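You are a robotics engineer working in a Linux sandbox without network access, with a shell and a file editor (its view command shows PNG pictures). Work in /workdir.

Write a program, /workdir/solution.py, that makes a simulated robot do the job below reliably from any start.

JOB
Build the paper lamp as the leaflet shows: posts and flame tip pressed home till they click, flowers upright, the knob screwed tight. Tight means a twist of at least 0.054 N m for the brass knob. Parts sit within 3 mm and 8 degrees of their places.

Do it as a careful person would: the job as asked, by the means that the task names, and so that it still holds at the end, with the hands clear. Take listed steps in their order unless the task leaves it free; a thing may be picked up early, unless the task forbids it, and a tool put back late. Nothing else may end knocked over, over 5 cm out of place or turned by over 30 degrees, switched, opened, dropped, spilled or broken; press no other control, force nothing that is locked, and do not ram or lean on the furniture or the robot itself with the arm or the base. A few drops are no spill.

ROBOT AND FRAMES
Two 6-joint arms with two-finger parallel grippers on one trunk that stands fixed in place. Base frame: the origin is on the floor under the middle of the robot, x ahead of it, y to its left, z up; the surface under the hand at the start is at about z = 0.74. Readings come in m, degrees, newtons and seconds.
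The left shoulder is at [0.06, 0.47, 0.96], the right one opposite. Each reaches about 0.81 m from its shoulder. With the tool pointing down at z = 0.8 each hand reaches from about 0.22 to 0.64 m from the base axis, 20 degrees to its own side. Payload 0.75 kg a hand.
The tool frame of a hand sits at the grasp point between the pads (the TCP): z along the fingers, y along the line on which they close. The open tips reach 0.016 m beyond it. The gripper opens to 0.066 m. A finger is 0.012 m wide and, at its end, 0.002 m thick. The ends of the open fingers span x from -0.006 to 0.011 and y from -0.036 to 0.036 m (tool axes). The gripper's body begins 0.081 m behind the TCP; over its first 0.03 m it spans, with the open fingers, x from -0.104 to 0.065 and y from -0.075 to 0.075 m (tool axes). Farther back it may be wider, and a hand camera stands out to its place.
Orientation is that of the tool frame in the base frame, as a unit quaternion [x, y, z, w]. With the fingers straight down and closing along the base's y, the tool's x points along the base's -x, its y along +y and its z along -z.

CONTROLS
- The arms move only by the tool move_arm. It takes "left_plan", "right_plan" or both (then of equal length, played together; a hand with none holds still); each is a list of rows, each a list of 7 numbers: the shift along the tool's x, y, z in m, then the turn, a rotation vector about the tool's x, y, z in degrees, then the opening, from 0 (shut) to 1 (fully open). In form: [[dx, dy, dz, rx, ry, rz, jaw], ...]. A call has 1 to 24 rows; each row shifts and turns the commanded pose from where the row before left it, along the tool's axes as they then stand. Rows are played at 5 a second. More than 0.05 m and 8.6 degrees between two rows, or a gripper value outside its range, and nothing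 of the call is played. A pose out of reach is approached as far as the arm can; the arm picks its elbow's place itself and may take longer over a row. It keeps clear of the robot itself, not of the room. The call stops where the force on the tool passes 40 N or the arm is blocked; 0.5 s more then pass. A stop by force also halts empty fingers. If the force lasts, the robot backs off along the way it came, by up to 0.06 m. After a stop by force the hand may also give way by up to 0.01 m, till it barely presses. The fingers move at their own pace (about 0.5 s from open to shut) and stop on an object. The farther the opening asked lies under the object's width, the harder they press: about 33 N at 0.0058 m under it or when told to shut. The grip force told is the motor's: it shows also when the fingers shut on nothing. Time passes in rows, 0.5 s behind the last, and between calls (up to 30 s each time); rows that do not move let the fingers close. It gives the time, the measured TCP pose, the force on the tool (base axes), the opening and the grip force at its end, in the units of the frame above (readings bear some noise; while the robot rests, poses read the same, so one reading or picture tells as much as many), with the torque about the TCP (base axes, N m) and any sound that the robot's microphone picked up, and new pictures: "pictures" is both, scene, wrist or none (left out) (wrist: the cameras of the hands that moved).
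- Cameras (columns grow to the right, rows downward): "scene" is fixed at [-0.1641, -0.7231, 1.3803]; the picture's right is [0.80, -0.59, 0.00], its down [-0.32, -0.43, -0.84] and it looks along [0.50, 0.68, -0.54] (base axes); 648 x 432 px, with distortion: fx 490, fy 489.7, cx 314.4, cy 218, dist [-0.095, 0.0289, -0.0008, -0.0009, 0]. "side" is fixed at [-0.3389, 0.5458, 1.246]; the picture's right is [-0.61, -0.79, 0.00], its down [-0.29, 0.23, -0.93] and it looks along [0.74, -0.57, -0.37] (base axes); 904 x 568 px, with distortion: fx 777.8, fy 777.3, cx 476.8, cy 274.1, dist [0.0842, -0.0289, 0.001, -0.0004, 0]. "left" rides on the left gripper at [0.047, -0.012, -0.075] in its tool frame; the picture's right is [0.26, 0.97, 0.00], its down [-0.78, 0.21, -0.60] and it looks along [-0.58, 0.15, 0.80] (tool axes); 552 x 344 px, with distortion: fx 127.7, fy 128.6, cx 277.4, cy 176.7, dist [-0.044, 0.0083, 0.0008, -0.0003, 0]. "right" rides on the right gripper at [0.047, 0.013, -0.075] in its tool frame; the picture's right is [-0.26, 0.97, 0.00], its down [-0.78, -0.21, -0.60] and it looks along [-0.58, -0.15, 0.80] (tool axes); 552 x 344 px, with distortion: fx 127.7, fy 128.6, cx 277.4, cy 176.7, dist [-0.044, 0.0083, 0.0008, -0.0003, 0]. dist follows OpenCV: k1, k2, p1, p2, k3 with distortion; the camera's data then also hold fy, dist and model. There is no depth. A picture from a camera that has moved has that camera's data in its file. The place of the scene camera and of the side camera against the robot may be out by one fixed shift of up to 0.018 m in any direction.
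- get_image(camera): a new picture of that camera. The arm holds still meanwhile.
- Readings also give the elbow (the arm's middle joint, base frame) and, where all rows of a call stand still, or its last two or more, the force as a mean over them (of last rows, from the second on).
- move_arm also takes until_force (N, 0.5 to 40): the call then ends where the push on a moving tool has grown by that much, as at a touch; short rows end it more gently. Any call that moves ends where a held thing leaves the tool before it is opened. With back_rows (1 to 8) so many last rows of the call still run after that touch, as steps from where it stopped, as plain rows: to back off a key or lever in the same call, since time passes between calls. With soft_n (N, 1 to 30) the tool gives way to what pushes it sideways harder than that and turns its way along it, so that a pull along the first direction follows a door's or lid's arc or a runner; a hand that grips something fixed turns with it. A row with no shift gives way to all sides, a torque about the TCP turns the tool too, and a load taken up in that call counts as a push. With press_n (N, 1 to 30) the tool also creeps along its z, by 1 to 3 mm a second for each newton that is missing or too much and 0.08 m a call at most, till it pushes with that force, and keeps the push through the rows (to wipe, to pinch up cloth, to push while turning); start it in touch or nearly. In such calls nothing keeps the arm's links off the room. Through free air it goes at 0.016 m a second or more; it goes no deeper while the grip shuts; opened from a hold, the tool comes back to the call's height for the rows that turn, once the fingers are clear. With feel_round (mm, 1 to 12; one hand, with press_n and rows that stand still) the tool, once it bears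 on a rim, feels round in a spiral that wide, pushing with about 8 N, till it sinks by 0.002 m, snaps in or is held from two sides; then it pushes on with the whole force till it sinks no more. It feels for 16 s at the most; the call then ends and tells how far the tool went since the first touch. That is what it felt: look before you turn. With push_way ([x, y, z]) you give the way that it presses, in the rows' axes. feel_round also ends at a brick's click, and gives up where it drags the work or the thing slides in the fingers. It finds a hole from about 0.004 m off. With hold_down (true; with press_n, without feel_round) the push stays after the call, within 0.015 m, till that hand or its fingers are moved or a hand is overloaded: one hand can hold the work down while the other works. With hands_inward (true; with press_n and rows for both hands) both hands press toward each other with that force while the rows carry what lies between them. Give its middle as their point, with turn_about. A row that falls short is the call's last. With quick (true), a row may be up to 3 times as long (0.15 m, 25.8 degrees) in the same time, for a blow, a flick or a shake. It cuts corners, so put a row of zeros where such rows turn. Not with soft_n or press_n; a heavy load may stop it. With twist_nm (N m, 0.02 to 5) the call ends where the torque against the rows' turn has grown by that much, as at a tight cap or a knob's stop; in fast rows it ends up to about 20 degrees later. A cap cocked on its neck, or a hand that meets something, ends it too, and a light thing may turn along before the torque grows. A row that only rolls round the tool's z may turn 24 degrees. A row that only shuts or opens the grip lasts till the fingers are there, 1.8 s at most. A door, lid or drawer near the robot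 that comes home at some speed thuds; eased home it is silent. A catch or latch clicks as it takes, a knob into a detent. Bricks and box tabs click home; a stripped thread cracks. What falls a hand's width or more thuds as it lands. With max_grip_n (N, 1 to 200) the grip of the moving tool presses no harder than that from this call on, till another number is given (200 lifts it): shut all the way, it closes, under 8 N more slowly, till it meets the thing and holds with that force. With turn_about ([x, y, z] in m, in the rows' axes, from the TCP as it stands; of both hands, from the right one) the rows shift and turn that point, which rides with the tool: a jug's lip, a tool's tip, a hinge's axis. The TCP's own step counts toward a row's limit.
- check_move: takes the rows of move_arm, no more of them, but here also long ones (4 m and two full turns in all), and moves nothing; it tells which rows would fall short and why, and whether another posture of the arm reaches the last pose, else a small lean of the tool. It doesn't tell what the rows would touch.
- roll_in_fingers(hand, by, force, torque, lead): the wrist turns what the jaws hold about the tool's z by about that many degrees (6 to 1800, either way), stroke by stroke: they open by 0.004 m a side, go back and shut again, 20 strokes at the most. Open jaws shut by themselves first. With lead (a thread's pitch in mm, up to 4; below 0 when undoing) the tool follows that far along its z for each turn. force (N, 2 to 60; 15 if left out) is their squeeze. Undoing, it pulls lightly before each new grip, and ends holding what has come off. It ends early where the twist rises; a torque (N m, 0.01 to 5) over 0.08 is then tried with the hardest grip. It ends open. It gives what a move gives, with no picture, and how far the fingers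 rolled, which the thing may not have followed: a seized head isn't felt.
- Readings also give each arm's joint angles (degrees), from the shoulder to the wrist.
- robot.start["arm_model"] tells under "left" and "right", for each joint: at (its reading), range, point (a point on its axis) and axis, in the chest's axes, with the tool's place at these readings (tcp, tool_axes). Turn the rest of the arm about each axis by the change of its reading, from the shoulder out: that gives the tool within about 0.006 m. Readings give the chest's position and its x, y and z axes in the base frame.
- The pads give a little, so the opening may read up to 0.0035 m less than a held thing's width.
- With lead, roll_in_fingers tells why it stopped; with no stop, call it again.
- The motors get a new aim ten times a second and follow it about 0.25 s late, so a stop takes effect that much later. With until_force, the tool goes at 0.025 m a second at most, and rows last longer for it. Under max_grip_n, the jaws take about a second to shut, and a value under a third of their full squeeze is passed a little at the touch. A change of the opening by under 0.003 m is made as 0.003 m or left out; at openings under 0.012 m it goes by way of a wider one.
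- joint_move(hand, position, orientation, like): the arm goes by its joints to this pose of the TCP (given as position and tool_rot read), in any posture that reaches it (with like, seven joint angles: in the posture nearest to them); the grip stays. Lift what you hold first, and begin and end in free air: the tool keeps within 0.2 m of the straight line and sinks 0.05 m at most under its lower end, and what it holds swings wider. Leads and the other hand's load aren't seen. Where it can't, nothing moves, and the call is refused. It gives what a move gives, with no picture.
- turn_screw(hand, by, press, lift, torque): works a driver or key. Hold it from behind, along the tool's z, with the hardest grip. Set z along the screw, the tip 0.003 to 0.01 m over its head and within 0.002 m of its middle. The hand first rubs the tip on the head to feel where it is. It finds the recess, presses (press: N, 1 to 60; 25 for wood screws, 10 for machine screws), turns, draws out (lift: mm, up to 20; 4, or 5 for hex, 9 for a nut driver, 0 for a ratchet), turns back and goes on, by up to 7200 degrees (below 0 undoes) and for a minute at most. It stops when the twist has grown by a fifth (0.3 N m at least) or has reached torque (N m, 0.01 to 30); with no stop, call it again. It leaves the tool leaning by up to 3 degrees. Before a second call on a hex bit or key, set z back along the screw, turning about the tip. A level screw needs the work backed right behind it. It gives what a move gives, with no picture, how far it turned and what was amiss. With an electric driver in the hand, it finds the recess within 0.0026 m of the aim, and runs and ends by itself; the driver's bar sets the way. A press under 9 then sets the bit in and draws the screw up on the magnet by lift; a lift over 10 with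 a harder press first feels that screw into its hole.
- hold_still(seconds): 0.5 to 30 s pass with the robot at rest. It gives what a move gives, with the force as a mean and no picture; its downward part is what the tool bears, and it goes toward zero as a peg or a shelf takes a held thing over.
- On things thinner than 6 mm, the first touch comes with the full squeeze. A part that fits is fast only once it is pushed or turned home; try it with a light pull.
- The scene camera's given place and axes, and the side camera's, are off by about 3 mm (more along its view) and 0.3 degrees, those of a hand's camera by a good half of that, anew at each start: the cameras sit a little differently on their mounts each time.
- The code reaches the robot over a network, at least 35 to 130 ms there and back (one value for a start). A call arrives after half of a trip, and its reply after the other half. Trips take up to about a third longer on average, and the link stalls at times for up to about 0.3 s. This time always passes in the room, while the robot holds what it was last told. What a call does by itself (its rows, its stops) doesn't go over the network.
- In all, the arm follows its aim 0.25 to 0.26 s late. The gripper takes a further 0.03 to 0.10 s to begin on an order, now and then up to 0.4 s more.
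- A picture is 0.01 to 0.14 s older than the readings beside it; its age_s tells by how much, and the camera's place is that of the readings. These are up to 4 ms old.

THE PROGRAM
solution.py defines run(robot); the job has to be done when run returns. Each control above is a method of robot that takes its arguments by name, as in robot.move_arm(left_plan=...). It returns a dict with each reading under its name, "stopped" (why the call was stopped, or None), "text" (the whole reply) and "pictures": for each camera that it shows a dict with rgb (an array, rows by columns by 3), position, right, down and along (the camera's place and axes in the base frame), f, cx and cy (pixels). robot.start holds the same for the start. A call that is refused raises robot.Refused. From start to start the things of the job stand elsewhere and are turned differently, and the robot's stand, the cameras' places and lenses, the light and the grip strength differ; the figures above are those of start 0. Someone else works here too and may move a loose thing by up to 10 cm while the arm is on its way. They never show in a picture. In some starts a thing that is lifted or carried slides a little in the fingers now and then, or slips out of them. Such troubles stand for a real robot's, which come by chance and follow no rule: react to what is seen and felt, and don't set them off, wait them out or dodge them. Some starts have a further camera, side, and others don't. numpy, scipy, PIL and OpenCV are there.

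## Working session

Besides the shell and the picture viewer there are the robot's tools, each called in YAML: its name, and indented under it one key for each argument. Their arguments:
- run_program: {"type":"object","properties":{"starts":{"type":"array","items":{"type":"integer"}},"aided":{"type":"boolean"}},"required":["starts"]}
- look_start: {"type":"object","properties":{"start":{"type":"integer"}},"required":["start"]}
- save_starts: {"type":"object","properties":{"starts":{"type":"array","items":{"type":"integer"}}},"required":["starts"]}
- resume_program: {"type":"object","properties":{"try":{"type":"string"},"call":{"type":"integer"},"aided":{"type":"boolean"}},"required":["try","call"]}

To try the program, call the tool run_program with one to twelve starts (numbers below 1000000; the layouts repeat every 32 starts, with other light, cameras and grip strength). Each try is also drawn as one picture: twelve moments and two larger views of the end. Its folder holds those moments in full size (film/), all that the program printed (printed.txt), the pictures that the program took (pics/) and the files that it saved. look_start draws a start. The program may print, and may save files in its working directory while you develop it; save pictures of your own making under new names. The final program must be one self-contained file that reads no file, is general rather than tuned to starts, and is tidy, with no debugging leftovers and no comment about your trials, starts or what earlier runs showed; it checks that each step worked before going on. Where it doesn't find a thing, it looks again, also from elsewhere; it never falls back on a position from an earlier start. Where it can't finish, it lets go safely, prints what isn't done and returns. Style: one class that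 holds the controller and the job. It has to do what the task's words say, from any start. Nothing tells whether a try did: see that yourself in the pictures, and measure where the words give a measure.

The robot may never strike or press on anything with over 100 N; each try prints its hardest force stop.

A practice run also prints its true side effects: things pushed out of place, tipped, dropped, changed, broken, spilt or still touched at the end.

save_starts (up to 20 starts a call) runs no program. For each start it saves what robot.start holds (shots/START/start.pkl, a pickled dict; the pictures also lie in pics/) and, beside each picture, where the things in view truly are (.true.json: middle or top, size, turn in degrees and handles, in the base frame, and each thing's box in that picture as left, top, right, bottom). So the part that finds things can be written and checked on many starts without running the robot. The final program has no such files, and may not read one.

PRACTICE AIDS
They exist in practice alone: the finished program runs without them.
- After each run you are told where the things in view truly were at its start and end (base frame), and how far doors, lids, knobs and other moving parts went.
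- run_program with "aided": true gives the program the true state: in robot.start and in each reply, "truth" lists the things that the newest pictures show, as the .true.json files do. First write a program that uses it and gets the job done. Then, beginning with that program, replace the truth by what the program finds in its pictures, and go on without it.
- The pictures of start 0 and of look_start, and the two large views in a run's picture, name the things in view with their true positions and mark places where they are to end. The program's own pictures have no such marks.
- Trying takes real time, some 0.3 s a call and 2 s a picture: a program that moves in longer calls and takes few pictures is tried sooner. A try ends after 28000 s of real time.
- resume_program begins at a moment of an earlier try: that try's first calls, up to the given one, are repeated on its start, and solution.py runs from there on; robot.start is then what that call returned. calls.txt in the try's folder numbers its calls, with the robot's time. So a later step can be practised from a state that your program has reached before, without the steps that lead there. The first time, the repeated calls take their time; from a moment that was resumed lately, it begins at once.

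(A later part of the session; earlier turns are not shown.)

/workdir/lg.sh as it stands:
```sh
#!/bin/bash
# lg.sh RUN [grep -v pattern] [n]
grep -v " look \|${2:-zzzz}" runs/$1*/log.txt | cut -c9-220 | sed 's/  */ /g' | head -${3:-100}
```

run_program:
  starts: [1,4,16,17,19,0]

```text
start 1: the program ran to its end; ended at 1236 s after 980 calls; force stops 0; side effects: none; picture: runs/029_start1/film.png
truly, at the start (base frame, m): battery candle middle [0.449, 0.113, 0.773], turned 136.0 degrees; paper pane middle [0.585, 0.035, 0.815], turned 0.0 degrees; paper pane middle [0.585, 0.083, 0.815], turned 0.0 degrees; paper pane middle [0.585, 0.131, 0.815], turned 0.0 degrees; paper pane middle [0.585, 0.179, 0.815], turned 0.0 degrees; lattice lid middle [0.508, -0.478, 0.758], turned -44.0 degrees; flame tip middle [0.396, -0.149, 0.749], turned 162.0 degrees; grooved post middle [0.445, -0.289, 0.766], turned -137.0 degrees; grooved post middle [0.493, -0.289, 0.766], turned -137.0 degrees; grooved post middle [0.541, -0.289, 0.766], turned -137.0 degrees; grooved post middle [0.589, -0.289, 0.766], turned -137.0 degrees; brass knob middle [0.424, 0.254, 0.759], turned -125.0 degrees; lamp base middle [0.57, -0.1, 0.762], turned -90.0 degrees; grey craft board middle [0.535, -0.1, 0.758], turned -90.0 degrees; bunch of keys middle [0.499, 0.429, 0.743], turned 22.0 degrees; wind-up radio crank middle [0.616, 0.407, 0.839], turned to -0.0 degrees (shut 0.0, open 360.0)
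truly, at the end (base frame, m): battery candle middle [0.488, -0.136, 0.795], turned 93.0 degrees; paper pane middle [0.489, -0.086, 0.835], turned 179.0 degrees; paper pane middle [0.538, -0.136, 0.835], turned -91.0 degrees; paper pane middle [0.487, -0.186, 0.835], turned 179.0 degrees; paper pane middle [0.438, -0.134, 0.835], turned -91.0 degrees; lattice lid middle [0.488, -0.135, 0.912], turned -2.0 degrees; flame tip middle [0.488, -0.136, 0.831], turned -71.0 degrees; grooved post middle [0.437, -0.184, 0.834], turned 90.0 degrees; grooved post middle [0.539, -0.086, 0.834], turned 0.0 degrees; grooved post middle [0.537, -0.186, 0.834], turned 88.0 degrees; grooved post middle [0.439, -0.084, 0.834], turned 0.0 degrees; brass knob middle [0.488, -0.135, 0.924], turned -64.0 degrees; bunch of keys middle [0.499, 0.429, 0.743], turned 22.0 degrees; wind-up radio crank middle [0.616, 0.407, 0.839], turned to -0.0 degrees (shut 0.0, open 360.0); wind-up radio mode switch middle [0.58, 0.409, 0.771], slid to 0.0 (shut 0.0, open 0.016)
truly, parts that move: wind-up radio crank turns from 0 (shut) to 360 (open) degrees: -0 at the start, -0 to -0 on the way, -0 at the end; right pencil drawer slides from 0 (shut) to 300 (open) mm: 0 at the start, 0 to 0 on the way, 0 at the end; spares drawer slides from 0 (shut) to 95 (open) mm: 0 at the start, 0 to 0 on the way, 0 at the end; calculator equals button slides from 0 (shut) to 2 (open) mm: -0 at the start, -0 to -0 on the way, -0 at the end; calculator plus button slides from 0 (shut) to 2 (open) mm: -0 at the start, -0 to -0 on the way, -0 at the end; wind-up radio mode switch slides from 0 (shut) to 16 (open) mm: 0 at the start, 0 to 0 on the way, 0 at the end; calculator clear button slides from 0 (shut) to 2 (open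) mm: -0 at the start, -0 to -0 on the way, -0 at the end; calculator zero button slides from 0 (shut) to 2 (open) mm: -0 at the start, -0 to -0 on the way, -0 at the end
The knob is tight, with about 0.13 N m.

start 4: the program ran to its end; ended at 1116 s after 855 calls; force stops 0; side effects: none; picture: runs/029_start4/film.png
truly, at the start (base frame, m): battery candle middle [0.37, -0.089, 0.773], turned 82.0 degrees; paper pane middle [0.485, -0.015, 0.815], turned 0.0 degrees; paper pane middle [0.485, 0.033, 0.815], turned 0.0 degrees; paper pane middle [0.485, 0.081, 0.815], turned 0.0 degrees; paper pane middle [0.485, 0.129, 0.815], turned 0.0 degrees; lattice lid middle [0.443, -0.585, 0.758], turned 73.0 degrees; flame tip middle [0.294, 0.135, 0.749], turned 146.0 degrees; grooved post middle [0.345, -0.339, 0.766], turned -150.0 degrees; grooved post middle [0.393, -0.339, 0.766], turned -150.0 degrees; grooved post middle [0.441, -0.339, 0.766], turned -150.0 degrees; grooved post middle [0.489, -0.339, 0.766], turned -150.0 degrees; brass knob middle [0.305, 0.177, 0.752], turned 45.0 degrees; lamp base middle [0.47, -0.15, 0.762], turned -90.0 degrees; grey craft board middle [0.435, -0.15, 0.758], turned -90.0 degrees; lamp leaflet middle [0.669, -0.397, 0.873], turned -91.0 degrees; calculator plus button middle [0.591, -0.041, 0.756], slid to -0.0 (shut 0.0, open 0.002)
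truly, at the end (base frame, m): battery candle middle [0.472, -0.151, 0.795], turned 80.0 degrees; paper pane middle [0.474, -0.102, 0.835], turned -2.0 degrees; paper pane middle [0.522, -0.153, 0.835], turned -92.0 degrees; paper pane middle [0.47, -0.202, 0.835], turned 178.0 degrees; paper pane middle [0.422, -0.15, 0.835], turned -92.0 degrees; lattice lid middle [0.472, -0.152, 0.912], turned -3.0 degrees; flame tip middle [0.472, -0.151, 0.83], turned 67.0 degrees; grooved post middle [0.42, -0.2, 0.834], turned 88.0 degrees; grooved post middle [0.524, -0.104, 0.834], turned 88.0 degrees; grooved post middle [0.52, -0.204, 0.834], turned 88.0 degrees; grooved post middle [0.424, -0.1, 0.834], turned -1.0 degrees; brass knob middle [0.472, -0.152, 0.924], turned -119.0 degrees; wind-up radio crank middle [0.493, 0.434, 0.839], turned to -0.0 degrees (shut 0.0, open 360.0); bunch of keys middle [0.379, 0.452, 0.743], turned -21.0 degrees; wind-up radio mode switch middle [0.458, 0.446, 0.771], slid to 0.0 (shut 0.0, open 0.016); wind-up radio middle [0.493, 0.467, 0.782], turned -91.0 degrees
truly, parts that move: calculator plus button slides from 0 (shut) to 2 (open) mm: -0 at the start, -0 to -0 on the way, -0 at the end; wind-up radio crank turns from 0 (shut) to 360 (open) degrees: -0 at the start, -0 to -0 on the way, -0 at the end; right pencil drawer slides from 0 (shut) to 300 (open) mm: 0 at the start, 0 to 0 on the way, 0 at the end; spares drawer slides from 0 (shut) to 95 (open) mm: 0 at the start, 0 to 0 on the way, 0 at the end; wind-up radio mode switch slides from 0 (shut) to 16 (open) mm: 0 at the start, 0 to 0 on the way, 0 at the end; calculator clear button slides from 0 (shut) to 2 (open) mm: -0 at the start, -0 to -0 on the way, -0 at the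 end; calculator zero button slides from 0 (shut) to 2 (open) mm: -0 at the start, -0 to -0 on the way, -0 at the end; left pencil drawer slides from 0 (shut) to 300 (open) mm: 0 at the start, 0 to 0 on the way, 0 at the end
Trouble: the right arm stopped: stopped in row 3 (right hand): the held thing left the tool; the commanded pose is now the measured one.
The knob is tight, with about 0.28 N m.

start 16: the program ran to its end; ended at 259 s after 207 calls; force stops 0; side effects: none; picture: runs/029_start16/film.png
truly, at the start (base frame, m): battery candle middle [0.251, -0.004, 0.769], turned 154.0 degrees; paper pane middle [0.435, 0.185, 0.815], turned 0.0 degrees; paper pane middle [0.435, 0.233, 0.815], turned 0.0 degrees; paper pane middle [0.435, 0.281, 0.815], turned 0.0 degrees; paper pane middle [0.435, 0.329, 0.815], turned 0.0 degrees; lattice lid middle [0.411, -0.391, 0.758], turned 172.0 degrees; flame tip middle [0.31, 0.274, 0.757], turned -34.0 degrees; grooved post middle [0.295, -0.139, 0.766], turned -147.0 degrees; grooved post middle [0.343, -0.139, 0.766], turned -147.0 degrees; grooved post middle [0.391, -0.139, 0.766], turned -147.0 degrees; grooved post middle [0.439, -0.139, 0.766], turned -147.0 degrees; brass knob middle [0.284, 0.128, 0.759], turned -105.0 degrees; lamp base middle [0.42, 0.05, 0.762], turned -90.0 degrees; grey craft board middle [0.385, 0.05, 0.758], turned -90.0 degrees; calculator clear button middle [0.541, 0.241, 0.756], slid to -0.0 (shut 0.0, open 0.002); calculator zero button middle [0.541, 0.214, 0.756], slid to -0.0 (shut 0.0, open 0.002)
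truly, at the end (base frame, m): battery candle middle [0.42, 0.049, 0.795], turned 74.0 degrees; paper pane middle [0.435, 0.185, 0.815], turned 0.0 degrees; paper pane middle [0.435, 0.233, 0.815], turned 0.0 degrees; paper pane middle [0.435, 0.281, 0.815], turned 0.0 degrees; paper pane middle [0.435, 0.329, 0.815], turned 0.0 degrees; lattice lid middle [0.411, -0.391, 0.758], turned 172.0 degrees; flame tip middle [0.421, 0.049, 0.83], turned -123.0 degrees; grooved post middle [0.304, 0.021, 0.756], turned -175.0 degrees; grooved post middle [0.343, -0.14, 0.766], turned -149.0 degrees; grooved post middle [0.37, 0.0, 0.834], turned 1.0 degrees; grooved post middle [0.439, -0.14, 0.766], turned -149.0 degrees; brass knob middle [0.284, 0.128, 0.759], turned -105.0 degrees; washers drawer middle [0.381, -0.654, 1.083], slid to 0.0 (shut 0.0, open 0.095); spares drawer middle [0.381, -0.654, 1.024], slid to 0.0 (shut 0.0, open 0.095); cells drawer middle [0.381, -0.654, 1.142], slid to -0.0 (shut 0.0, open 0.095); fuses drawer middle [0.51, -0.654, 1.083], slid to -0.0 (shut 0.0, open 0.095)
truly, parts that move: calculator clear button slides from 0 (shut) to 2 (open) mm: -0 at the start, -0 to -0 on the way, -0 at the end; calculator zero button slides from 0 (shut) to 2 (open) mm: -0 at the start, -0 to -0 on the way, -0 at the end; wind-up radio crank turns from 0 (shut) to 360 (open) degrees: -0 at the start, -0 to -0 on the way, -0 at the end; calculator plus button slides from 0 (shut) to 2 (open) mm: -0 at the start, -0 to -0 on the way, -0 at the end; spares drawer slides from 0 (shut) to 95 (open) mm: 0 at the start, 0 to 0 on the way, 0 at the end; calculator equals button slides from 0 (shut) to 2 (open) mm: -0 at the start, -0 to -0 on the way, -0 at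 the end; washers drawer slides from 0 (shut) to 95 (open) mm: 0 at the start, 0 to 0 on the way, 0 at the end; cells drawer slides from 0 (shut) to 95 (open) mm: -0 at the start, -0 to -0 on the way, -0 at the end
Trouble: a pose is out of reach.
Trouble: a pose is out of reach.
Trouble: a pose is out of reach.
Trouble: a pose is out of reach.
Trouble: a pose is out of reach.
Trouble: a pose is out of reach.
GAVE UP a pose is out of reach

start 17: the program ran to its end; ended at 1092 s after 984 calls; force stops 0; side effects: an pane4 is still touched; picture: runs/029_start17/film.png
truly, at the start (base frame, m): battery candle middle [0.348, -0.025, 0.769], turned -63.0 degrees; paper pane middle [0.535, 0.085, 0.815], turned 0.0 degrees; paper pane middle [0.535, 0.133, 0.815], turned 0.0 degrees; paper pane middle [0.535, 0.181, 0.815], turned 0.0 degrees; paper pane middle [0.535, 0.229, 0.815], turned 0.0 degrees; lattice lid middle [0.471, -0.461, 0.758], turned 133.0 degrees; flame tip middle [0.446, 0.305, 0.757], turned 132.0 degrees; grooved post middle [0.395, -0.239, 0.766], turned -145.0 degrees; grooved post middle [0.443, -0.239, 0.766], turned -145.0 degrees; grooved post middle [0.491, -0.239, 0.766], turned -145.0 degrees; grooved post middle [0.539, -0.239, 0.766], turned -145.0 degrees; brass knob middle [0.421, 0.047, 0.759], turned -150.0 degrees; grey craft board middle [0.485, -0.05, 0.758], turned -90.0 degrees; lamp base middle [0.52, -0.05, 0.762], turned -90.0 degrees; calculator clear button middle [0.641, 0.14, 0.756], slid to -0.0 (shut 0.0, open 0.002); calculator zero button middle [0.641, 0.113, 0.756], slid to -0.0 (shut 0.0, open 0.002)
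truly, at the end (base frame, m): battery candle middle [0.435, -0.019, 0.795], turned -147.0 degrees; paper pane middle [0.426, 0.03, 0.835], turned 11.0 degrees; paper pane middle [0.485, -0.01, 0.835], turned -79.0 degrees; paper pane middle [0.445, -0.068, 0.835], turned -169.0 degrees; paper pane middle [0.38, 0.004, 1.024], turned -78.0 degrees; lattice lid middle [0.471, -0.461, 0.758], turned 133.0 degrees; flame tip middle [0.435, -0.019, 0.83], turned -172.0 degrees; grooved post middle [0.396, -0.078, 0.834], turned 101.0 degrees; grooved post middle [0.475, 0.039, 0.834], turned 12.0 degrees; grooved post middle [0.494, -0.059, 0.834], turned 100.0 degrees; grooved post middle [0.377, 0.021, 0.834], turned 11.0 degrees; brass knob middle [0.414, 0.058, 0.759], turned -178.0 degrees; lamp base middle [0.435, -0.019, 0.762], turned -79.0 degrees; grey craft board middle [0.485, -0.05, 0.758], turned -90.0 degrees; washers drawer middle [0.481, -0.754, 1.083], slid to 0.0 (shut 0.0, open 0.095); spares drawer middle [0.481, -0.754, 1.024], slid to 0.0 (shut 0.0, open 0.095)
truly, parts that move: calculator clear button slides from 0 (shut) to 2 (open) mm: -0 at the start, -0 to -0 on the way, -0 at the end; calculator zero button slides from 0 (shut) to 2 (open) mm: -0 at the start, -0 to -0 on the way, -0 at the end; wind-up radio crank turns from 0 (shut) to 360 (open) degrees: -0 at the start, -0 to -0 on the way, -0 at the end; right pencil drawer slides from 0 (shut) to 300 (open) mm: 0 at the start, 0 to 0 on the way, 0 at the end; spares drawer slides from 0 (shut) to 95 (open) mm: 0 at the start, 0 to 0 on the way, 0 at the end; calculator plus button slides from 0 (shut) to 2 (open) mm: -0 at the start, -0 to -0 on the way, -0 at the end; wind-up radio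 mode switch slides from 0 (shut) to 16 (open) mm: 0 at the start, 0 to 0 on the way, 0 at the end; washers drawer slides from 0 (shut) to 95 (open) mm: 0 at the start, 0 to 0 on the way, 0 at the end
Trouble: the pane jams in its grooves.
Trouble: the pane does not find its grooves.
Trouble: the pane does not find its grooves.
Trouble: the pane jams in its grooves.
Trouble: the pane jams in its grooves.
Trouble: the pane jams in its grooves.
Trouble: the pane jams in its grooves.
GAVE UP the pane jams in its grooves

start 19: the program ran to its end; ended at 823 s after 680 calls; force stops 0; side effects: an pane2 is still touched; picture: runs/029_start19/film.png
truly, at the start (base frame, m): battery candle middle [0.284, 0.119, 0.773], turned -171.0 degrees; paper pane middle [0.435, 0.035, 0.815], turned 0.0 degrees; paper pane middle [0.435, 0.083, 0.815], turned 0.0 degrees; paper pane middle [0.435, 0.131, 0.815], turned 0.0 degrees; paper pane middle [0.435, 0.179, 0.815], turned 0.0 degrees; lattice lid middle [0.358, -0.533, 0.758], turned 151.0 degrees; flame tip middle [0.418, 0.245, 0.757], turned 54.0 degrees; grooved post middle [0.295, -0.289, 0.766], turned -139.0 degrees; grooved post middle [0.343, -0.289, 0.766], turned -139.0 degrees; grooved post middle [0.391, -0.289, 0.766], turned -139.0 degrees; grooved post middle [0.439, -0.289, 0.766], turned -139.0 degrees; brass knob middle [0.313, 0.248, 0.759], turned 162.0 degrees; lamp base middle [0.42, -0.1, 0.762], turned -90.0 degrees; grey craft board middle [0.385, -0.1, 0.758], turned -90.0 degrees; calculator equals button middle [0.541, 0.036, 0.756], slid to -0.0 (shut 0.0, open 0.002); calculator minus button middle [0.566, 0.009, 0.756], slid to -0.0 (shut 0.0, open 0.002)
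truly, at the end (base frame, m): battery candle middle [0.42, -0.1, 0.795], turned -151.0 degrees; paper pane middle [0.42, -0.051, 0.835], turned 0.0 degrees; paper pane middle [0.475, -0.066, 0.981], turned -96.0 degrees; paper pane middle [0.435, 0.131, 0.815], turned 0.0 degrees; paper pane middle [0.435, 0.179, 0.815], turned 0.0 degrees; lattice lid middle [0.358, -0.533, 0.758], turned 151.0 degrees; flame tip middle [0.42, -0.1, 0.829], turned 98.0 degrees; grooved post middle [0.37, -0.05, 0.834], turned 1.0 degrees; grooved post middle [0.37, -0.15, 0.834], turned 0.0 degrees; grooved post middle [0.47, -0.05, 0.834], turned 90.0 degrees; grooved post middle [0.47, -0.15, 0.834], turned 90.0 degrees; brass knob middle [0.313, 0.248, 0.759], turned 162.0 degrees; calculator plus button middle [0.541, 0.009, 0.756], slid to -0.0 (shut 0.0, open 0.002); lamp base middle [0.42, -0.1, 0.762], turned -90.0 degrees; calculator equals button middle [0.541, 0.036, 0.756], slid to -0.0 (shut 0.0, open 0.002); calculator minus button middle [0.566, 0.009, 0.756], slid to -0.0 (shut 0.0, open 0.002)
truly, parts that move: calculator equals button slides from 0 (shut) to 2 (open) mm: -0 at the start, -0 to -0 on the way, -0 at the end; calculator minus button slides from 0 (shut) to 2 (open) mm: -0 at the start, -0 to -0 on the way, -0 at the end; wind-up radio crank turns from 0 (shut) to 360 (open) degrees: -0 at the start, -0 to -0 on the way, -0 at the end; spares drawer slides from 0 (shut) to 95 (open) mm: 0 at the start, 0 to 0 on the way, 0 at the end; calculator plus button slides from 0 (shut) to 2 (open) mm: -0 at the start, -0 to -0 on the way, -0 at the end; washers drawer slides from 0 (shut) to 95 (open) mm: 0 at the start, 0 to 0 on the way, 0 at the end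; calculator zero button slides from 0 (shut) to 2 (open) mm: -0 at the start, -0 to -0 on the way, -0 at the end; calculator clear button slides from 0 (shut) to 2 (open) mm: -0 at the start, -0 to -0 on the way, -0 at the end
Trouble: the pane 2 is not where it was.
Trouble: the pane jams in its grooves.
Trouble: the pane jams in its grooves.
Trouble: the lamp is not where it was.
Trouble: the base is not to be found.
Trouble: the lamp is not where it was.
GAVE UP the lamp is not where it was

start 0: the program ran to its end; ended at 1145 s after 983 calls; force stops 0; side effects: an pane3 is still touched; picture: runs/029_start0/film.png
truly, at the start (base frame, m): battery candle middle [0.251, 0.036, 0.77], turned -8.0 degrees; paper pane middle [0.435, 0.135, 0.815], turned 0.0 degrees; paper pane middle [0.435, 0.183, 0.815], turned 0.0 degrees; paper pane middle [0.435, 0.231, 0.815], turned 0.0 degrees; paper pane middle [0.435, 0.279, 0.815], turned 0.0 degrees; lattice lid middle [0.431, -0.398, 0.758], turned 153.0 degrees; flame tip middle [0.267, 0.219, 0.757], turned 14.0 degrees; grooved post middle [0.295, -0.189, 0.766], turned -151.0 degrees; grooved post middle [0.343, -0.189, 0.766], turned -151.0 degrees; grooved post middle [0.391, -0.189, 0.766], turned -151.0 degrees; grooved post middle [0.439, -0.189, 0.766], turned -151.0 degrees; brass knob middle [0.395, 0.351, 0.759], turned 153.0 degrees; lamp base middle [0.42, 0.0, 0.762], turned -90.0 degrees; grey craft board middle [0.385, 0.0, 0.758], turned -90.0 degrees; calculator clear button middle [0.541, 0.19, 0.756], slid to -0.0 (shut 0.0, open 0.002); calculator zero button middle [0.541, 0.163, 0.756], slid to -0.0 (shut 0.0, open 0.002)
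truly, at the end (base frame, m): battery candle middle [0.416, -0.004, 0.795], turned -70.0 degrees; paper pane middle [0.414, 0.046, 0.835], turned 2.0 degrees; paper pane middle [0.467, -0.001, 0.835], turned -87.0 degrees; paper pane middle [0.331, -0.057, 1.076], turned -1.0 degrees; paper pane middle [0.435, 0.279, 0.815], turned 0.0 degrees; lattice lid middle [0.431, -0.398, 0.758], turned 153.0 degrees; flame tip middle [0.416, -0.004, 0.829], turned 154.0 degrees; grooved post middle [0.464, 0.049, 0.834], turned 93.0 degrees; grooved post middle [0.369, -0.056, 0.834], turned 4.0 degrees; grooved post middle [0.469, -0.051, 0.834], turned 93.0 degrees; grooved post middle [0.364, 0.044, 0.834], turned 3.0 degrees; brass knob middle [0.395, 0.351, 0.759], turned 153.0 degrees; wind-up radio crank middle [0.435, 0.517, 0.839], turned to -0.0 degrees (shut 0.0, open 360.0); lamp base middle [0.417, -0.004, 0.762], turned -87.0 degrees; wind-up radio mode switch middle [0.402, 0.532, 0.771], slid to 0.0 (shut 0.0, open 0.016); grey craft board middle [0.385, 0.0, 0.758], turned -90.0 degrees
truly, parts that move: calculator clear button slides from 0 (shut) to 2 (open) mm: -0 at the start, -0 to -0 on the way, -0 at the end; calculator zero button slides from 0 (shut) to 2 (open) mm: -0 at the start, -0 to -0 on the way, -0 at the end; wind-up radio crank turns from 0 (shut) to 360 (open) degrees: -0 at the start, -0 to -0 on the way, -0 at the end; wind-up radio mode switch slides from 0 (shut) to 16 (open) mm: 0 at the start, 0 to 0 on the way, 0 at the end; spares drawer slides from 0 (shut) to 95 (open) mm: 0 at the start, 0 to 0 on the way, 0 at the end; calculator equals button slides from 0 (shut) to 2 (open) mm: -0 at the start, -0 to -0 on the way, -0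 at the end; calculator plus button slides from 0 (shut) to 2 (open) mm: -0 at the start, -0 to -0 on the way, -0 at the end; washers drawer slides from 0 (shut) to 95 (open) mm: 0 at the start, 0 to 0 on the way, 0 at the end
Trouble: the pane 1 does not sit in its place.
Trouble: the pane does not find its grooves.
Trouble: the pane jams in its grooves.
Trouble: the pane jams in its grooves.
Trouble: the pane does not find its grooves.
Trouble: the pane jams in its grooves.
Trouble: the pane jams in its grooves.
GAVE UP the pane jams in its grooves
```

```bash
cd /workdir; ./lg.sh 029_start16 "lamp " 400 | tail -n +17 | cut -c1-150 | head -100
```

```text
#68] misfit candle 0.8 283 [-0.14 -0.94 0.32] [-1.03 0.14 0.00] [ 0.18 0.12 0.05 0.20 0.25]
#68] SAVED 02 68
#78] confirm flame 0.98 0.78 [ 0.26 -0.15 0.29]
#78] relay flame [-106.27 225.12 755.98] 1.93 1.0
#82] take flame 1.0 70 [-0.06 0.13 -0.00]
#85] gripped 0.0163 26.6 [ 0.58 -0.02 0.23]
#87] grip 0.9 0.9 [-0.01 0.02 -0.14]
#92] grip 0.98 0.98 [-0.02 0.11 -0.17]
#103] confirm flame 0.96 0.79 [-1.19 0.11 -0.01]
#103] route flame 1.05 left left 50.0 50.0
#107] take flame 0.99 66 [ 0.07 -0.10 -0.01]
#110] gripped 0.0163 25.7 [-0.46 1.32 -0.10]
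#112] grip 0.86 0.86 [-0.13 0.02 -0.53]
#115] grip 0.5 0.92 SLID [-0.05 0.11 -1.15]
#117] lower [ 0.57 1.63 -1.56] [-0.9, 0.8, 2.4]
#118] grip 0.99 0.99 [-0.00 -0.02 -0.04]
#120] lower [ 1.19 0.14 1.64] [-1.7, 1.9, 5.9]
#121] grip 0.96 0.96 [ 0.02 0.00 0.01]
#122] in [ 1.14 -0.09 6.70]
#123] press 4 [ 0.33 -0.04 6.49] [3.6, -6.3, -2.3]
#124] press 7 [ 0.44 -0.00 5.79] [-1.3, 3.6, 10.3]
#125] press 10 [ 0.46 -0.25 4.40] [-4.7, 7.1, 17.4]
#126] press 13 [ 0.97 -0.55 4.32] [1.7, -5.2, 8.7]
#127] press 16 [ 1.22 -0.89 1.73] [-0.1, -2.4, 20.1]
#128] !! move_arm None ['heard: snap']
#128] press 19 [ 1.14 -0.75 -0.05] [-2.2, 3.8, 24.6]
#132] SAVED 03 132
#132] sites [ 2.52 4.30 4.52 23.65 4.30 4.01 4.66 5.00 4.69 5.18]
#138] confirm knob 0.75 0.87 [ 0.25 -0.01 -1.47]
#138] route post 3 0.62 right right 55.0 55.0
#144] take post 3 0.88 519 [ 0.73 -0.52 -0.11]
#147] gripped 0.015 26.2 [-0.22 0.81 0.28]
#149] grip 0.7 0.82 [-0.79 0.56 -0.20]
#152] grip 0.9 0.9 [-0.39 0.26 -0.06]
#154] lower [-1.17 -1.42 -1.49] [0.7, 2.0, 3.0]
#155] grip 0.88 0.88 [-0.33 0.34 -0.07]
#157] lower [ 1.72 -0.10 4.30] [-2.7, -2.5, 7.5]
#158] slide [ 0.78 0.29 8.04] [-3.4, -10.1, 2.0]
#159] grip 0.85 0.85 [-0.28 -0.18 -0.05]
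#161] in [ 0.24 0.42 1.59]
#162] press 4 [-0.19 0.51 1.00] [-0.5, -0.7, 7.6]
#163] press 7 [-0.10 0.69 0.89] [-2.2, -6.4, 9.6]
#164] !! move_arm None ['heard: snap']
#164] press 10 [ 0.20 0.82 -0.25] [2.1, 9.1, 13.9]
#168] SAVED 04 168
#168] route post 1 2.13 right right 45.0 45.0
#174] take post 1 0.86 500 [ 0.53 -0.14 -0.07]
#177] gripped 0.0153 26.3 [ 0.66 -0.98 -0.49]
#179] grip 0.59 0.7 [ 0.02 0.35 0.02]
#184] grip 0.8 0.8 [ 0.10 -0.09 -0.07]
#184] TROUBLE a pose is out of reach
#186] grip 0.74 0.83 [-0.03 -0.11 -0.06]
#186] TROUBLE a pose is out of reach
#188] grip 0.77 0.77 [ 0.32 -0.17 -0.05]
#188] TROUBLE a pose is out of reach
#190] grip 0.79 0.79 [ 0.41 -0.20 0.01]
#190] TROUBLE a pose is out of reach
#192] grip 0.77 0.77 [ 0.27 -0.17 -0.04]
#192] TROUBLE a pose is out of reach
#194] grip 0.73 0.81 [ 0.12 -0.17 -0.08]
#194] TROUBLE a pose is out of reach
#194] GAVE UP a pose is out of reach Traceback (most recent call last):
solution.py", line 2050, in run
ot globals().get('RESUME'): j.build()
 ~~~~~~~^^
solution.py", line 1956, in build
.persist(self.install, self.next_part(kind, seat), seat)
~~~~~~~~^^^^^^^^^^^^^^^^^^^^^^^^^^^^^^^^^^^^^^^^^^^^^^^^
solution.py", line 1944, in persist
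e Stuck(reason) from None
h>.Stuck: a pose is out of reach

#199] grip 0.67 0.8 [ 0.41 -0.08 0.01]
```

```bash
cd /workdir && ./lg.sh 029_start19 "lamp \|press \|lower \|slide " 600 | sed -n '/SAVED 07/,$p' | cut -c1-130 | head -150
```

```text
#268] SAVED 07 268
#268] route pane 1 0.84 right right 33.0 33.0
#272] take pane 1 0.81 345 [-0.78 0.24 -0.05]
#275] gripped 0.0025 26.1 [ 0.22 1.40 -1.20]
#277] grip 0.67 0.73 [-0.50 0.18 -0.07]
#280] grip 0.8 0.8 [ 1.46 -0.45 0.23]
#289] watcher 0.81 2131 [ 0.54 0.44 -0.12]
#289] grip 0.82 0.82 [ 1.85 -0.43 -0.36]
#291] near [ 0.10 0.34 -4.25] [ 0.60 0.00 0.00]
#293] watcher 0.82 1913 [ 0.58 0.39 -0.03]
#293] grip 0.81 0.81 [ 0.17 0.38 0.40]
#293] corners [ 0.07 0.60 -3.96]
#296] far [-0.73 -0.21 -5.77 -0.74 -0.48 -4.46] 0.0
#298] watcher 0.8 1819 [ 0.57 0.34 -0.12]
#298] grip 0.8 0.8 [ 0.34 1.06 0.51]
#298] corners [-0.37 0.35 -5.44 -0.38 0.92 -3.94]
#301] down [ -1.15 0.16 119.72] 120.0
#302] down [ 0.59 0.27 102.80] 102.0
#304] down [ 0.20 0.75 69.74] 70.0
#306] down [ 0.52 0.00 34.67] 35.0
#308] down [-0.09 0.64 0.93] 1.0
#315] misfit pane 1 0.96 648 [-0.44 0.09 -0.02] [ 0.08 0.06 0.19] [ 0.09 0.10 0.03 0.04 0.06 0.09]
#315] SAVED 08 315
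#315] route pane 2 1.28 left right 60.0 22.0
#321] take pane 2 0.91 299 [ 0.59 2.82 0.06]
#324] gripped 0.0029 26.2 [ 0.06 -0.51 0.20]
#326] grip 0.69 0.81 [ 0.51 -0.46 0.13]
#331] grip 0.63 0.93 SLID [-8.41 3.31 -0.98]
#335] take pane 2 0.41 208 [-11.09 -1.50 -0.01]
#335] TROUBLE the pane 2 is not where it was
#340] grip 0.9 0.9 [ 0.04 0.10 0.01]
#349] watcher 0.8 1146 [-2.39 -0.70 0.38]
#349] grip 0.56 0.82 SLID [ 7.73 0.38 1.94]
#351] near [ 0.58 -0.84 -4.22] [ 0.60 0.00 0.00]
#353] watcher 0.8 1125 [-1.72 -0.37 0.21]
#353] grip 0.83 0.83 [-1.08 0.03 -0.51]
#353] corners [-0.64 -0.30 -4.75]
#356] far [-1.65 0.59 -4.08 -1.67 0.80 -2.37] 0.0
#358] watcher 0.8 1117 [-1.90 -0.82 0.27]
#358] grip 0.79 0.79 [-0.75 -0.14 0.21]
#358] corners [-1.38 -0.37 -3.97 -1.40 0.31 -2.13]
#361] down [ 2.32 0.87 129.05] 120.0
#361] TROUBLE the pane jams in its grooves
#364] grip 0.93 0.93 [-0.17 -0.19 -0.04]
#373] watcher 0.79 1134 [-1.93 -0.57 0.22]
#373] grip 0.84 0.84 [ 2.03 0.12 0.08]
#375] near [ 1.88 -0.98 -2.64] [ 0.60 0.00 0.00]
#377] watcher 0.78 1107 [-1.67 -0.08 0.22]
#377] grip 0.81 0.81 [-1.30 0.03 -0.66]
#377] corners [ 0.55 -0.67 -3.26]
#380] far [-0.31 0.05 -4.49 -0.32 0.39 -2.81] 0.0
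#382] watcher 0.5 728 [-1.49 2.22 -0.21]
#382] grip 0.74 0.79 [-0.33 -0.36 -2.32]
#382] corners [ 0.01 5.79 -6.38 0.00 5.58 -5.16]
#390] watcher 0.45 628 [ 1.81 5.76 0.98]
#390] grip 0.8 0.8 [ 4.57 0.16 -0.85]
#392] near [ 1.45 -0.75 -3.11] [ 0.09 0.38 0.00]
#394] watcher 0.51 702 [ 0.83 5.05 1.54]
#394] grip 0.76 0.76 [-2.81 -0.18 -0.77]
#394] corners [ 2.33 -1.53 -2.45]
#397] far [-1.43 -0.16 -3.63 -1.45 0.05 -1.71] 0.0
#400] far [-0.76 0.16 -5.32 -0.77 -0.17 -3.69] -0.15
#402] watcher 0.5 679 [-2.19 3.94 -0.50]
#402] grip 0.73 0.72 [ 2.66 0.40 4.65]
#402] corners [-1.74 2.53 -5.47 -1.77 1.85 -3.24]
#410] watcher 0.38 555 [-0.06 3.71 -1.24]
#410] grip 0.92 0.92 [-0.34 0.07 -0.08]
#412] near [ 0.20 0.26 -3.33] [-0.25 0.75 0.00]
#414] watcher 0.67 978 [ 1.21 6.00 0.10]
#414] grip 0.69 0.76 [ 1.74 -0.33 -0.92]
#414] corners [ 3.54 -0.37 -4.59]
#422] watcher 0.57 844 [ 0.59 4.38 -0.57]
#422] grip 0.75 0.75 [-6.90 0.12 -3.15]
#424] near [ 0.94 -0.17 -2.31] [-0.09 0.69 0.00]
#426] watcher 0.56 829 [ 0.68 4.86 -2.04]
#426] grip 0.8 0.8 [-0.99 0.05 -0.69]
#426] corners [ 0.62 0.23 -3.04]
#429] far [-1.34 0.54 -4.57 -1.36 0.95 -2.97] -0.0
#431] watcher 0.72 1008 [-0.68 4.43 0.09]
#431] grip 0.82 0.82 [ 4.74 0.27 4.32]
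#431] corners [ 1.62 0.83 -5.47 1.56 2.23 -2.40]
#434] down [ 1.82 -0.42 127.77] 120.0
#434] TROUBLE the pane jams in its grooves
#438] grip 0.9 0.9 [-0.42 -0.21 -0.10]
#447] watcher 0.49 737 [-2.17 1.74 0.98]
#447] grip 0.76 0.76 [-1.48 -0.18 1.40]
#449] near [ 3.01 1.62 5.66] [ 0.60 0.00 0.00]
#452] near [ 5.61 1.86 14.51] [-0.20 -0.41 0.00]
#455] near [ 5.74 1.13 14.02] [-1.00 -1.18 0.00]
#458] near [ 3.80 1.10 13.08] [-1.80 -1.71 0.00]
#461] near [ 4.68 -0.10 12.98] [-2.60 -2.12 0.00]
#464] near [ 2.91 0.27 13.41] [-3.40 -2.11 0.00]
#483] sighting base 0.85 0.81 [ 0.79 0.04 762.28]
#483] sighting base 0.84 0.81 [ 0.73 -0.08 762.38]
#502] sighting base 0.88 0.71 [ 0.84 -0.05 761.77]
#502] sighting base 0.74 0.69 [ 0.33 0.10 762.40]
#519] sighting base 0.82 0.81 [ 0.75 0.28 762.70]
#519] sighting base 0.81 0.81 [ 0.76 0.30 762.63]
#537] sighting base 0.84 0.81 [ 0.88 0.02 761.46]
#537] sighting base 0.83 0.81 [ 0.91 0.03 761.32]
#552] sighting base 0.73 0.78 [ 0.12 -0.69 763.44]
#552] sighting base 0.73 0.78 [ 0.11 -0.64 763.38]
#552] TROUBLE the base is not to be found
#567] sighting base 0.87 0.75 [ 0.82 -0.01 761.63]
#567] sighting base 0.86 0.75 [ 0.88 -0.04 761.48]
#584] sighting base 0.84 0.78 [ 0.75 0.35 762.63]
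#584] sighting base 0.84 0.78 [ 0.75 0.35 762.65]
#602] sighting base 0.83 0.79 [ 0.82 0.09 761.38]
#602] sighting base 0.53 0.67 [ -1.55 -0.62 758.48]
#609] confirm base 0.78 0.78 [ 4.21 1.48 4.00]
#618] grip 0.84 0.84 [-0.31 1.87 -0.05]
#627] watcher 0.73 1036 [-2.26 -1.05 -0.04]
#627] grip 0.61 0.83 [-2.59 1.99 -2.16]
#629] near [ 4.47 0.28 7.65] [ 0.60 0.00 0.00]
#632] near [ 2.74 0.68 7.68] [-0.20 -0.30 0.00]
#635] near [ 3.07 -1.02 7.79] [-1.00 -0.55 0.00]
#638] near [ 0.64 -0.02 8.19] [-1.80 -0.32 0.00]
#641] near [ 0.30 -0.64 8.11] [-1.81 -0.35 0.00]
#644] near [ 0.69 -0.86 8.24] [-1.70 -0.07 0.00]
#653] watcher 0.36 539 [ 0.19 0.09 -1.44]
#653] grip 0.82 0.82 [-0.19 1.43 -0.04]
#655] near [-1.53 0.30 1.18] [-1.73 0.24 0.00]
#658] near [-1.01 0.39 0.96] [-0.93 0.23 0.00]
#661] near [ 0.05 0.83 0.86] [-0.29 0.05 0.00]
#664] near [ 1.19 -0.63 0.74] [-0.07 -0.46 0.00]
#667] near [ 0.63 0.41 0.97] [-0.30 -0.34 0.00]
#670] near [ 1.10 -0.10 0.79] [-0.31 -0.66 0.00]
solution.py", line 2050, in run
ot globals().get('RESUME'): j.build()
 ~~~~~~~^^
solution.py", line 1956, in build
.persist(self.install, self.next_part(kind, seat), seat)
~~~~~~~~^^^^^^^^^^^^^^^^^^^^^^^^^^^^^^^^^^^^^^^^^^^^^^^^
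solution.py", line 1944, in persist
e Stuck(reason) from None
```

```bash
cd /workdir && ./lg.sh 029_start0 "lamp \|press \|lower \|slide \|watcher" 900 | sed -n '/SAVED 07/,$p' | cut -c1-110 | awk '!/grip /||/SLID/' | head -110
```

```text
#268] SAVED 07 268
#268] route pane 1 0.43 left left 22.0 22.0
#276] take pane 1 0.83 353 [-1.24 -0.07 -0.05]
#281] gripped 0.0026 33.3 [ 0.09 -0.15 0.47]
#297] near [-0.57 -0.72 -3.20] [ 0.60 0.00 0.00]
#299] corners [-0.30 -0.74 -2.84]
#302] far [-0.77 -0.30 -6.08 -0.78 -0.20 -4.71] 0.0
#304] corners [-0.24 -0.33 -5.28 -0.25 -0.39 -3.78]
#307] down [ -0.25 -0.44 120.23] 120.0
#308] down [ 0.40 -0.68 102.88] 102.0
#310] down [ 0.38 -0.98 70.83] 70.0
#312] down [-0.19 0.17 32.80] 35.0
#314] down [-0.39 -0.40 0.59] 1.0
#321] misfit pane 1 0.84 690 [-0.47 -2.49 10.00] [-0.91 0.07 1.15] [ 0.10 0.10 0.03 0.05 0.07 0.10]
#321] TROUBLE the pane 1 does not sit in its place
#321] route pane 1 0.44 left left 22.0 22.0
#325] take pane 1 0.84 315 [-1.31 -1.76 -0.02]
#330] gripped 0.0022 33.0 [-2.80 0.16 1.10]
#344] grip 0.41 0.83 SLID [-17.42 4.82 -10.02]
#346] near [ 1.36 -0.97 -0.38] [ 0.60 0.00 0.00]
#349] near [ 0.62 0.10 -0.15] [ 0.30 0.31 0.00]
#352] near [ 1.71 0.21 0.17] [ 0.29 0.40 0.00]
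#355] near [-1.24 0.79 -0.29] [-0.15 0.36 0.00]
#358] near [-0.66 1.74 -1.10] [ 0.59 0.11 0.00]
#361] near [ 0.23 0.26 0.55] [ 1.09 -0.42 0.00]
#372] near [ 1.01 1.11 -0.19] [ 1.24 -0.66 0.00]
#375] near [-0.23 -1.55 -2.16] [ 1.08 -1.04 0.00]
#377] corners [-0.11 -1.29 -0.88]
#387] near [ 0.57 -1.66 -1.77] [ 1.41 -0.55 0.00]
#389] corners [ 1.02 -1.49 -1.20]
#392] far [-1.57 0.97 -5.23 -1.58 0.65 -3.66] 0.0
#394] corners [-0.31 -0.35 -5.13 -0.34 -0.84 -2.89]
#397] down [ -0.95 0.18 120.38] 120.0
#398] down [ -1.29 0.07 101.45] 102.0
#400] down [-1.16 0.48 69.46] 70.0
#402] down [-0.97 0.99 34.50] 35.0
#404] down [-1.26 0.86 1.38] 1.0
#411] misfit pane 1 0.95 541 [-0.24 -0.57 -0.31] [-0.11 0.19 -0.37] [ 0.12 0.15 0.06 0.05 0.09 0.11]
#411] SAVED 08 411
#411] route pane 2 0.95 left left 33.0 33.0
#415] take pane 2 0.86 358 [ 0.30 0.13 -0.02]
#418] gripped 0.0026 33.2 [ 1.21 -0.06 0.93]
#436] near [-0.39 0.86 -2.20] [ 0.60 0.00 0.00]
#438] corners [-0.30 0.45 -1.48]
#441] far [-1.08 -0.25 -6.85 -1.09 -0.35 -5.27] -0.0
#443] corners [-0.66 -0.13 -5.78 -0.67 -0.45 -4.26]
#446] down [ 1.48 -1.80 119.79] 120.0
#447] down [ -0.87 -1.46 100.87] 102.0
#449] down [-0.66 -0.65 66.73] 70.0
#451] down [ 0.20 -0.46 33.86] 35.0
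#453] down [-0.19 -0.55 2.56] 1.0
#460] misfit pane 2 0.9 563 [-0.22 1.18 -0.65] [ 0.08 -0.33 -0.66] [ 0.15 0.09 0.05 0.07 0.04 0.11]
#460] SAVED 09 460
#460] route pane 3 1.38 left right 60.0 22.0
#464] take pane 3 0.87 291 [ 0.70 2.73 0.07]
#467] gripped 0.0026 33.4 [ 1.13 -1.48 0.17]
#476] take pane 3 0.52 320 [ 1.18 0.13 -0.00]
#480] gripped 0.0026 33.0 [-0.96 1.10 0.23]
#500] near [ 1.08 1.78 4.83] [ 0.60 0.00 0.00]
#503] near [-0.01 2.64 4.04] [ 0.41 -0.50 0.00]
#506] near [ 1.64 0.94 4.83] [ 0.65 -1.30 0.00]
#509] near [ 1.07 1.70 5.18] [ 0.24 -1.61 0.00]
#512] near [ 1.19 1.81 4.32] [ 0.05 -2.24 0.00]
#515] near [ 0.71 2.31 4.14] [-0.19 -2.62 0.00]
#526] near [ 1.83 -1.34 5.18] [-0.23 -3.27 0.00]
#529] near [ 2.38 -1.12 5.11] [-0.73 -2.83 0.00]
#532] near [ 1.56 -2.19 4.81] [-1.44 -2.27 0.00]
#535] near [ 2.42 -2.34 4.62] [-1.82 -1.47 0.00]
#538] near [ 1.39 -1.59 3.91] [-2.55 -0.67 0.00]
#541] near [ 0.03 -1.54 3.61] [-2.87 -0.02 0.00]
#552] near [ 2.85 0.88 13.14] [-2.64 0.66 0.00]
#555] near [ 2.34 0.94 11.96] [-3.44 0.42 0.00]
#558] near [ 0.90 0.26 11.43] [-4.14 0.07 0.00]
#561] near [-0.33 0.84 10.99] [-4.26 0.01 0.00]
#564] near [-0.75 -0.02 10.49] [-3.89 -0.16 0.00]
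#567] near [-0.91 0.21 10.45] [-3.35 -0.12 0.00]
#578] near [-0.22 -0.05 10.46] [-2.74 -0.13 0.00]
#581] near [ 0.20 0.54 10.47] [-2.41 0.00 0.00]
#584] near [ 0.53 0.37 10.68] [-2.25 -0.01 0.00]
#587] near [ 0.34 1.53 11.14] [-2.23 -0.01 0.00]
#590] near [ 1.12 1.07 11.18] [-2.12 -0.58 0.00]
#593] near [ 0.01 0.20 11.81] [-2.33 -0.98 0.00]
#604] near [ 3.24 0.62 10.84] [-2.09 -1.21 0.00]
#607] near [ 0.94 -0.12 12.24] [-2.89 -1.42 0.00]
#610] near [ 2.65 0.19 12.42] [-3.03 -1.50 0.00]
#613] near [ 2.59 -0.93 12.58] [-3.83 -1.69 0.00]
#616] near [-0.11 -1.28 7.72] [-4.63 -1.25 0.00]
#619] near [ 0.24 -1.11 9.09] [-4.34 -0.75 0.00]
#630] near [-0.05 1.50 13.47] [-4.20 -0.24 0.00]
#633] near [ 1.66 1.71 13.13] [-3.94 -0.92 0.00]
#636] near [ 0.53 0.49 13.71] [-4.37 -1.46 0.00]
#639] near [ 0.49 0.17 13.51] [-4.34 -1.64 0.00]
#642] near [ 0.81 0.88 13.14] [-4.29 -1.57 0.00]
#645] near [ 9.15 1.17 12.70] [-4.38 -1.84 0.00]
#648] TROUBLE the pane does not find its grooves
#663] near [ 4.89 2.94 15.60] [ 0.60 0.00 0.00]
#666] near [ 4.82 2.43 14.74] [-0.20 -0.80 0.00]
#669] near [ 3.77 2.83 14.35] [-1.00 -1.60 0.00]
#672] near [ 10.36 0.96 15.42] [-1.80 -2.40 0.00]
#675] near [-3.97 -1.53 0.17] [-2.60 -2.70 0.00]
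#678] near [-2.26 0.58 1.35] [-1.80 -2.23 0.00]
#689] near [-1.90 -2.95 -0.68] [-1.00 -2.34 0.00]
#692] near [-1.98 -0.48 0.86] [-0.20 -1.54 0.00]
#695] near [-0.56 -0.43 0.98] [ 0.60 -1.25 0.00]
#698] near [-0.90 0.19 0.44] [ 1.06 -1.17 0.00]
#701] near [ 0.21 -0.42 1.40] [ 1.66 -1.16 0.00]
#704] near [ 1.77 -0.32 0.66] [ 1.82 -1.09 0.00]
#715] near [ 0.20 -0.26 -5.15] [ 1.35 -0.95 0.00]
#717] corners [ 1.47 -0.30 -4.64]
#720] far [-2.55 0.08 -6.59 -2.55 -0.01 -5.33] -0.0
```

```bash
cd /workdir && ./lg.sh 029_start17 "lamp \|press \|lower \|slide \|watcher" 900 | sed -n '/SAVED 03/,$p' | cut -c1-110 | awk '!/grip /||/SLID/' | grep -v "take \|gripped\| in \[" | head -125
```

```text
#140] SAVED 03 140
#140] sites [ 10.02 6.90 11.51 45.00 5.89 5.85 6.11 5.87 5.31 5.17]
#148] confirm knob 0.8 0.88 [ 1.07 -0.15 -1.06]
#160] drag [-0.72 0.25 0.64]
#163] drag [-0.62 -0.05 0.33]
#166] drag [-0.47 -0.07 0.94]
#169] drag [-0.17 0.48 0.71]
#173] route post 1 0.55 right right 55.0 55.0
#200] !! move_arm None ['heard: snap']
#204] SAVED 04 204
#204] route post 2 0.68 right right 55.0 55.0
#243] !! move_arm None ['heard: snap']
#247] SAVED 05 247
#247] route post 3 0.59 right right 55.0 55.0
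#278] !! move_arm None ['heard: snap']
#282] SAVED 06 282
#282] route post 4 0.54 right right 55.0 55.0
#318] !! move_arm None ['heard: snap']
#322] SAVED 07 322
#322] route pane 1 0.8 left left 33.0 33.0
#349] near [ 1.47 -0.35 -0.05] [ 0.60 0.00 0.00]
#352] near [ 0.26 0.64 -1.10] [ 0.25 0.18 0.00]
#355] near [ 1.90 0.00 0.53] [ 0.39 0.02 0.00]
#358] near [-0.02 -0.32 -0.67] [-0.13 -0.04 0.00]
#361] near [ 1.16 -0.19 -0.23] [ 0.12 0.07 0.00]
#364] near [ 1.07 0.37 -0.24] [-0.11 0.07 0.00]
#375] near [ 0.64 0.31 -0.50] [-0.30 -0.01 0.00]
#378] near [ 0.23 1.05 0.11] [-0.31 -0.12 0.00]
#381] near [ 0.43 0.30 -1.65] [-0.17 -0.35 0.00]
#383] corners [ 1.25 -0.29 -1.23]
#394] near [ 0.30 -0.46 -3.01] [-0.10 -0.60 0.00]
#396] corners [ 0.89 -0.68 -3.03]
#399] far [-0.26 -0.54 -4.70 -0.27 -0.45 -3.27] -0.0
#401] corners [ 0.03 -0.45 -4.23 0.02 -0.91 -2.93]
#404] down [ 0.66 -1.20 118.85] 120.0
#405] down [ 0.31 0.09 98.06] 102.0
#407] down [ 0.67 -0.43 68.66] 70.0
#409] down [-0.12 -0.10 35.25] 35.0
#411] down [-0.81 -0.52 0.51] 1.0
#418] misfit pane 1 0.97 573 [ 0.39 -0.41 -0.47] [-0.17 0.05 -0.14] [ 0.08 0.12 0.04 0.04 0.06 0.10]
#418] SAVED 08 418
#418] route pane 2 1.44 left left 33.0 33.0
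#442] near [ 2.46 -0.56 -0.21] [ 0.60 0.00 0.00]
#445] near [ 0.26 -0.09 -0.57] [-0.14 0.18 0.00]
#448] near [ 2.75 -0.38 0.04] [-0.01 0.08 0.00]
#451] near [ 1.65 0.89 -0.40] [-0.81 0.22 0.00]
#454] near [ 0.16 0.38 -0.57] [-1.23 -0.01 0.00]
#457] near [ 1.67 0.30 -0.34] [-1.05 -0.27 0.00]
#468] near [ 0.80 0.12 -1.68] [-1.48 -0.16 0.00]
#470] corners [ 0.75 0.04 -1.90]
#481] near [-0.88 0.09 -2.49] [-1.56 -0.32 0.00]
#483] corners [-0.32 0.03 -2.05]
#486] far [ 1.01 2.06 -1.88 0.98 2.62 0.10] -0.0
#489] far [ 1.44 2.08 -1.66 1.42 2.67 0.46] 0.16
#492] far [ 1.72 1.01 -5.83 1.70 0.57 -4.01] -0.45
#494] corners [ 0.80 0.22 -4.72 0.79 -0.72 -3.44]
#497] down [ 0.09 -0.45 126.49] 120.0
#497] TROUBLE the pane jams in its grooves
#512] near [ 0.84 0.41 -2.66] [ 0.60 0.00 0.00]
#514] corners [ 1.20 0.10 -2.09]
#517] far [-0.45 0.37 -5.06 -0.46 0.40 -3.34] -0.0
#519] corners [-0.36 0.10 -4.66 -0.38 -0.39 -2.83]
#522] down [ 0.71 -0.12 120.46] 120.0
#523] down [ 0.59 -0.78 101.29] 102.0
#525] down [-0.03 -0.17 70.40] 70.0
#527] down [-0.33 -1.29 34.92] 35.0
#529] down [-0.28 -1.28 1.03] 1.0
#536] misfit pane 2 0.89 515 [ 1.03 0.04 0.06] [ 0.24 -0.41 -0.24] [ 0.15 0.09 0.05 0.07 0.05 0.12]
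#536] SAVED 09 536
#536] route pane 3 1.28 left right 60.0 22.0
#577] near [-0.33 0.38 -3.06] [ 0.60 0.00 0.00]
#579] corners [ 0.05 0.09 -2.57]
#582] far [-0.63 0.40 -6.81 -0.65 0.28 -5.14] -0.0
#584] corners [-0.70 0.75 -6.87 -0.71 0.77 -5.30]
#587] down [ -1.06 0.19 118.55] 120.0
#588] down [ 0.40 -0.68 102.46] 102.0
#590] down [-0.25 -0.54 68.61] 70.0
#592] down [-0.31 -0.24 33.84] 35.0
#594] down [-0.69 -0.22 0.79] 1.0
#601] misfit pane 3 0.97 638 [-0.13 0.50 -0.69] [ 0.20 0.04 0.42] [ 0.08 0.10 0.03 0.04 0.06 0.09]
#601] SAVED 10 601
#601] route pane 4 0.36 left left 22.0 22.0
#624] grip 0.59 0.82 SLID [-11.09 -1.57 -4.70]
#626] near [ 3.70 -0.51 7.05] [ 0.60 0.00 0.00]
#629] near [ 7.11 -0.35 5.28] [-0.20 0.20 0.00]
#632] near [ 4.10 0.52 4.58] [-1.00 0.25 0.00]
#635] near [ 3.09 0.69 3.90] [-1.80 0.06 0.00]
#638] near [ 2.70 -0.31 4.01] [-2.60 -0.19 0.00]
#641] near [ 0.56 2.29 4.33] [-3.40 -0.15 0.00]
#652] near [ 2.10 -1.34 3.75] [-3.38 -0.92 0.00]
#655] near [ 0.22 1.57 4.68] [-3.99 -0.62 0.00]
#658] near [ 1.89 -0.17 4.74] [-3.83 -1.27 0.00]
#661] near [ 2.30 -0.02 5.64] [-4.35 -1.12 0.00]
#664] near [ 2.20 0.98 6.87] [-5.03 -1.28 0.00]
#667] near [-2.16 2.09 3.52] [-5.67 -1.63 0.00]
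#678] near [ 2.88 -0.81 8.24] [-4.87 -2.31 0.00]
#681] near [ 3.15 -1.19 9.73] [-5.67 -1.93 0.00]
#684] near [ 4.13 0.46 11.33] [-6.47 -1.65 0.00]
#687] near [ 2.56 0.72 12.30] [-7.27 -1.93 0.00]
#690] near [-7.83 0.31 -2.11] [-8.05 -2.07 0.00]
#692] corners [-7.56 1.03 -3.10]
#702] near [-5.95 -0.85 -2.70] [-7.25 -2.16 0.00]
#704] corners [-6.71 -0.62 -4.01]
#714] near [-5.83 -0.26 -3.71] [-6.45 -1.82 0.00]
#716] corners [-7.04 0.15 -3.87]
#726] near [-3.78 -1.02 -3.45] [-5.65 -1.66 0.00]
#728] corners [-6.60 -1.36 -3.41]
#730] TROUBLE the pane does not find its grooves
#746] near [ 8.17 0.05 3.29] [ 0.60 0.00 0.00]
#749] near [ 7.95 0.29 4.12] [-0.20 -0.14 0.00]
#752] near [ 0.08 0.81 -3.99] [-1.00 -0.02 0.00]
#754] corners [-3.28 1.52 -3.92]
#764] near [ 5.14 -1.67 3.29] [-0.79 -0.12 0.00]
#767] near [-0.59 -0.90 -1.99] [-1.59 0.34 0.00]
#769] corners [-3.80 -0.80 -2.48]
#779] near [ 3.95 0.29 1.32] [-1.12 0.69 0.00]
#782] near [ 0.84 -0.63 -0.11] [-1.92 0.61 0.00]
#785] near [-1.47 0.38 -3.68] [-2.01 0.78 0.00]
#787] corners [-7.05 0.69 -3.53]
#797] near [ 2.16 0.96 -0.27] [-1.21 0.53 0.00]
#800] near [ 1.28 -0.27 -0.38] [-1.83 0.12 0.00]
#803] near [-0.52 -0.54 -1.99] [-2.11 0.32 0.00]
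#805] corners [-3.70 -0.09 -1.77]
#815] near [ 0.82 0.75 -1.52] [-1.66 0.48 0.00]
#817] corners [-3.54 0.88 -1.75]
```

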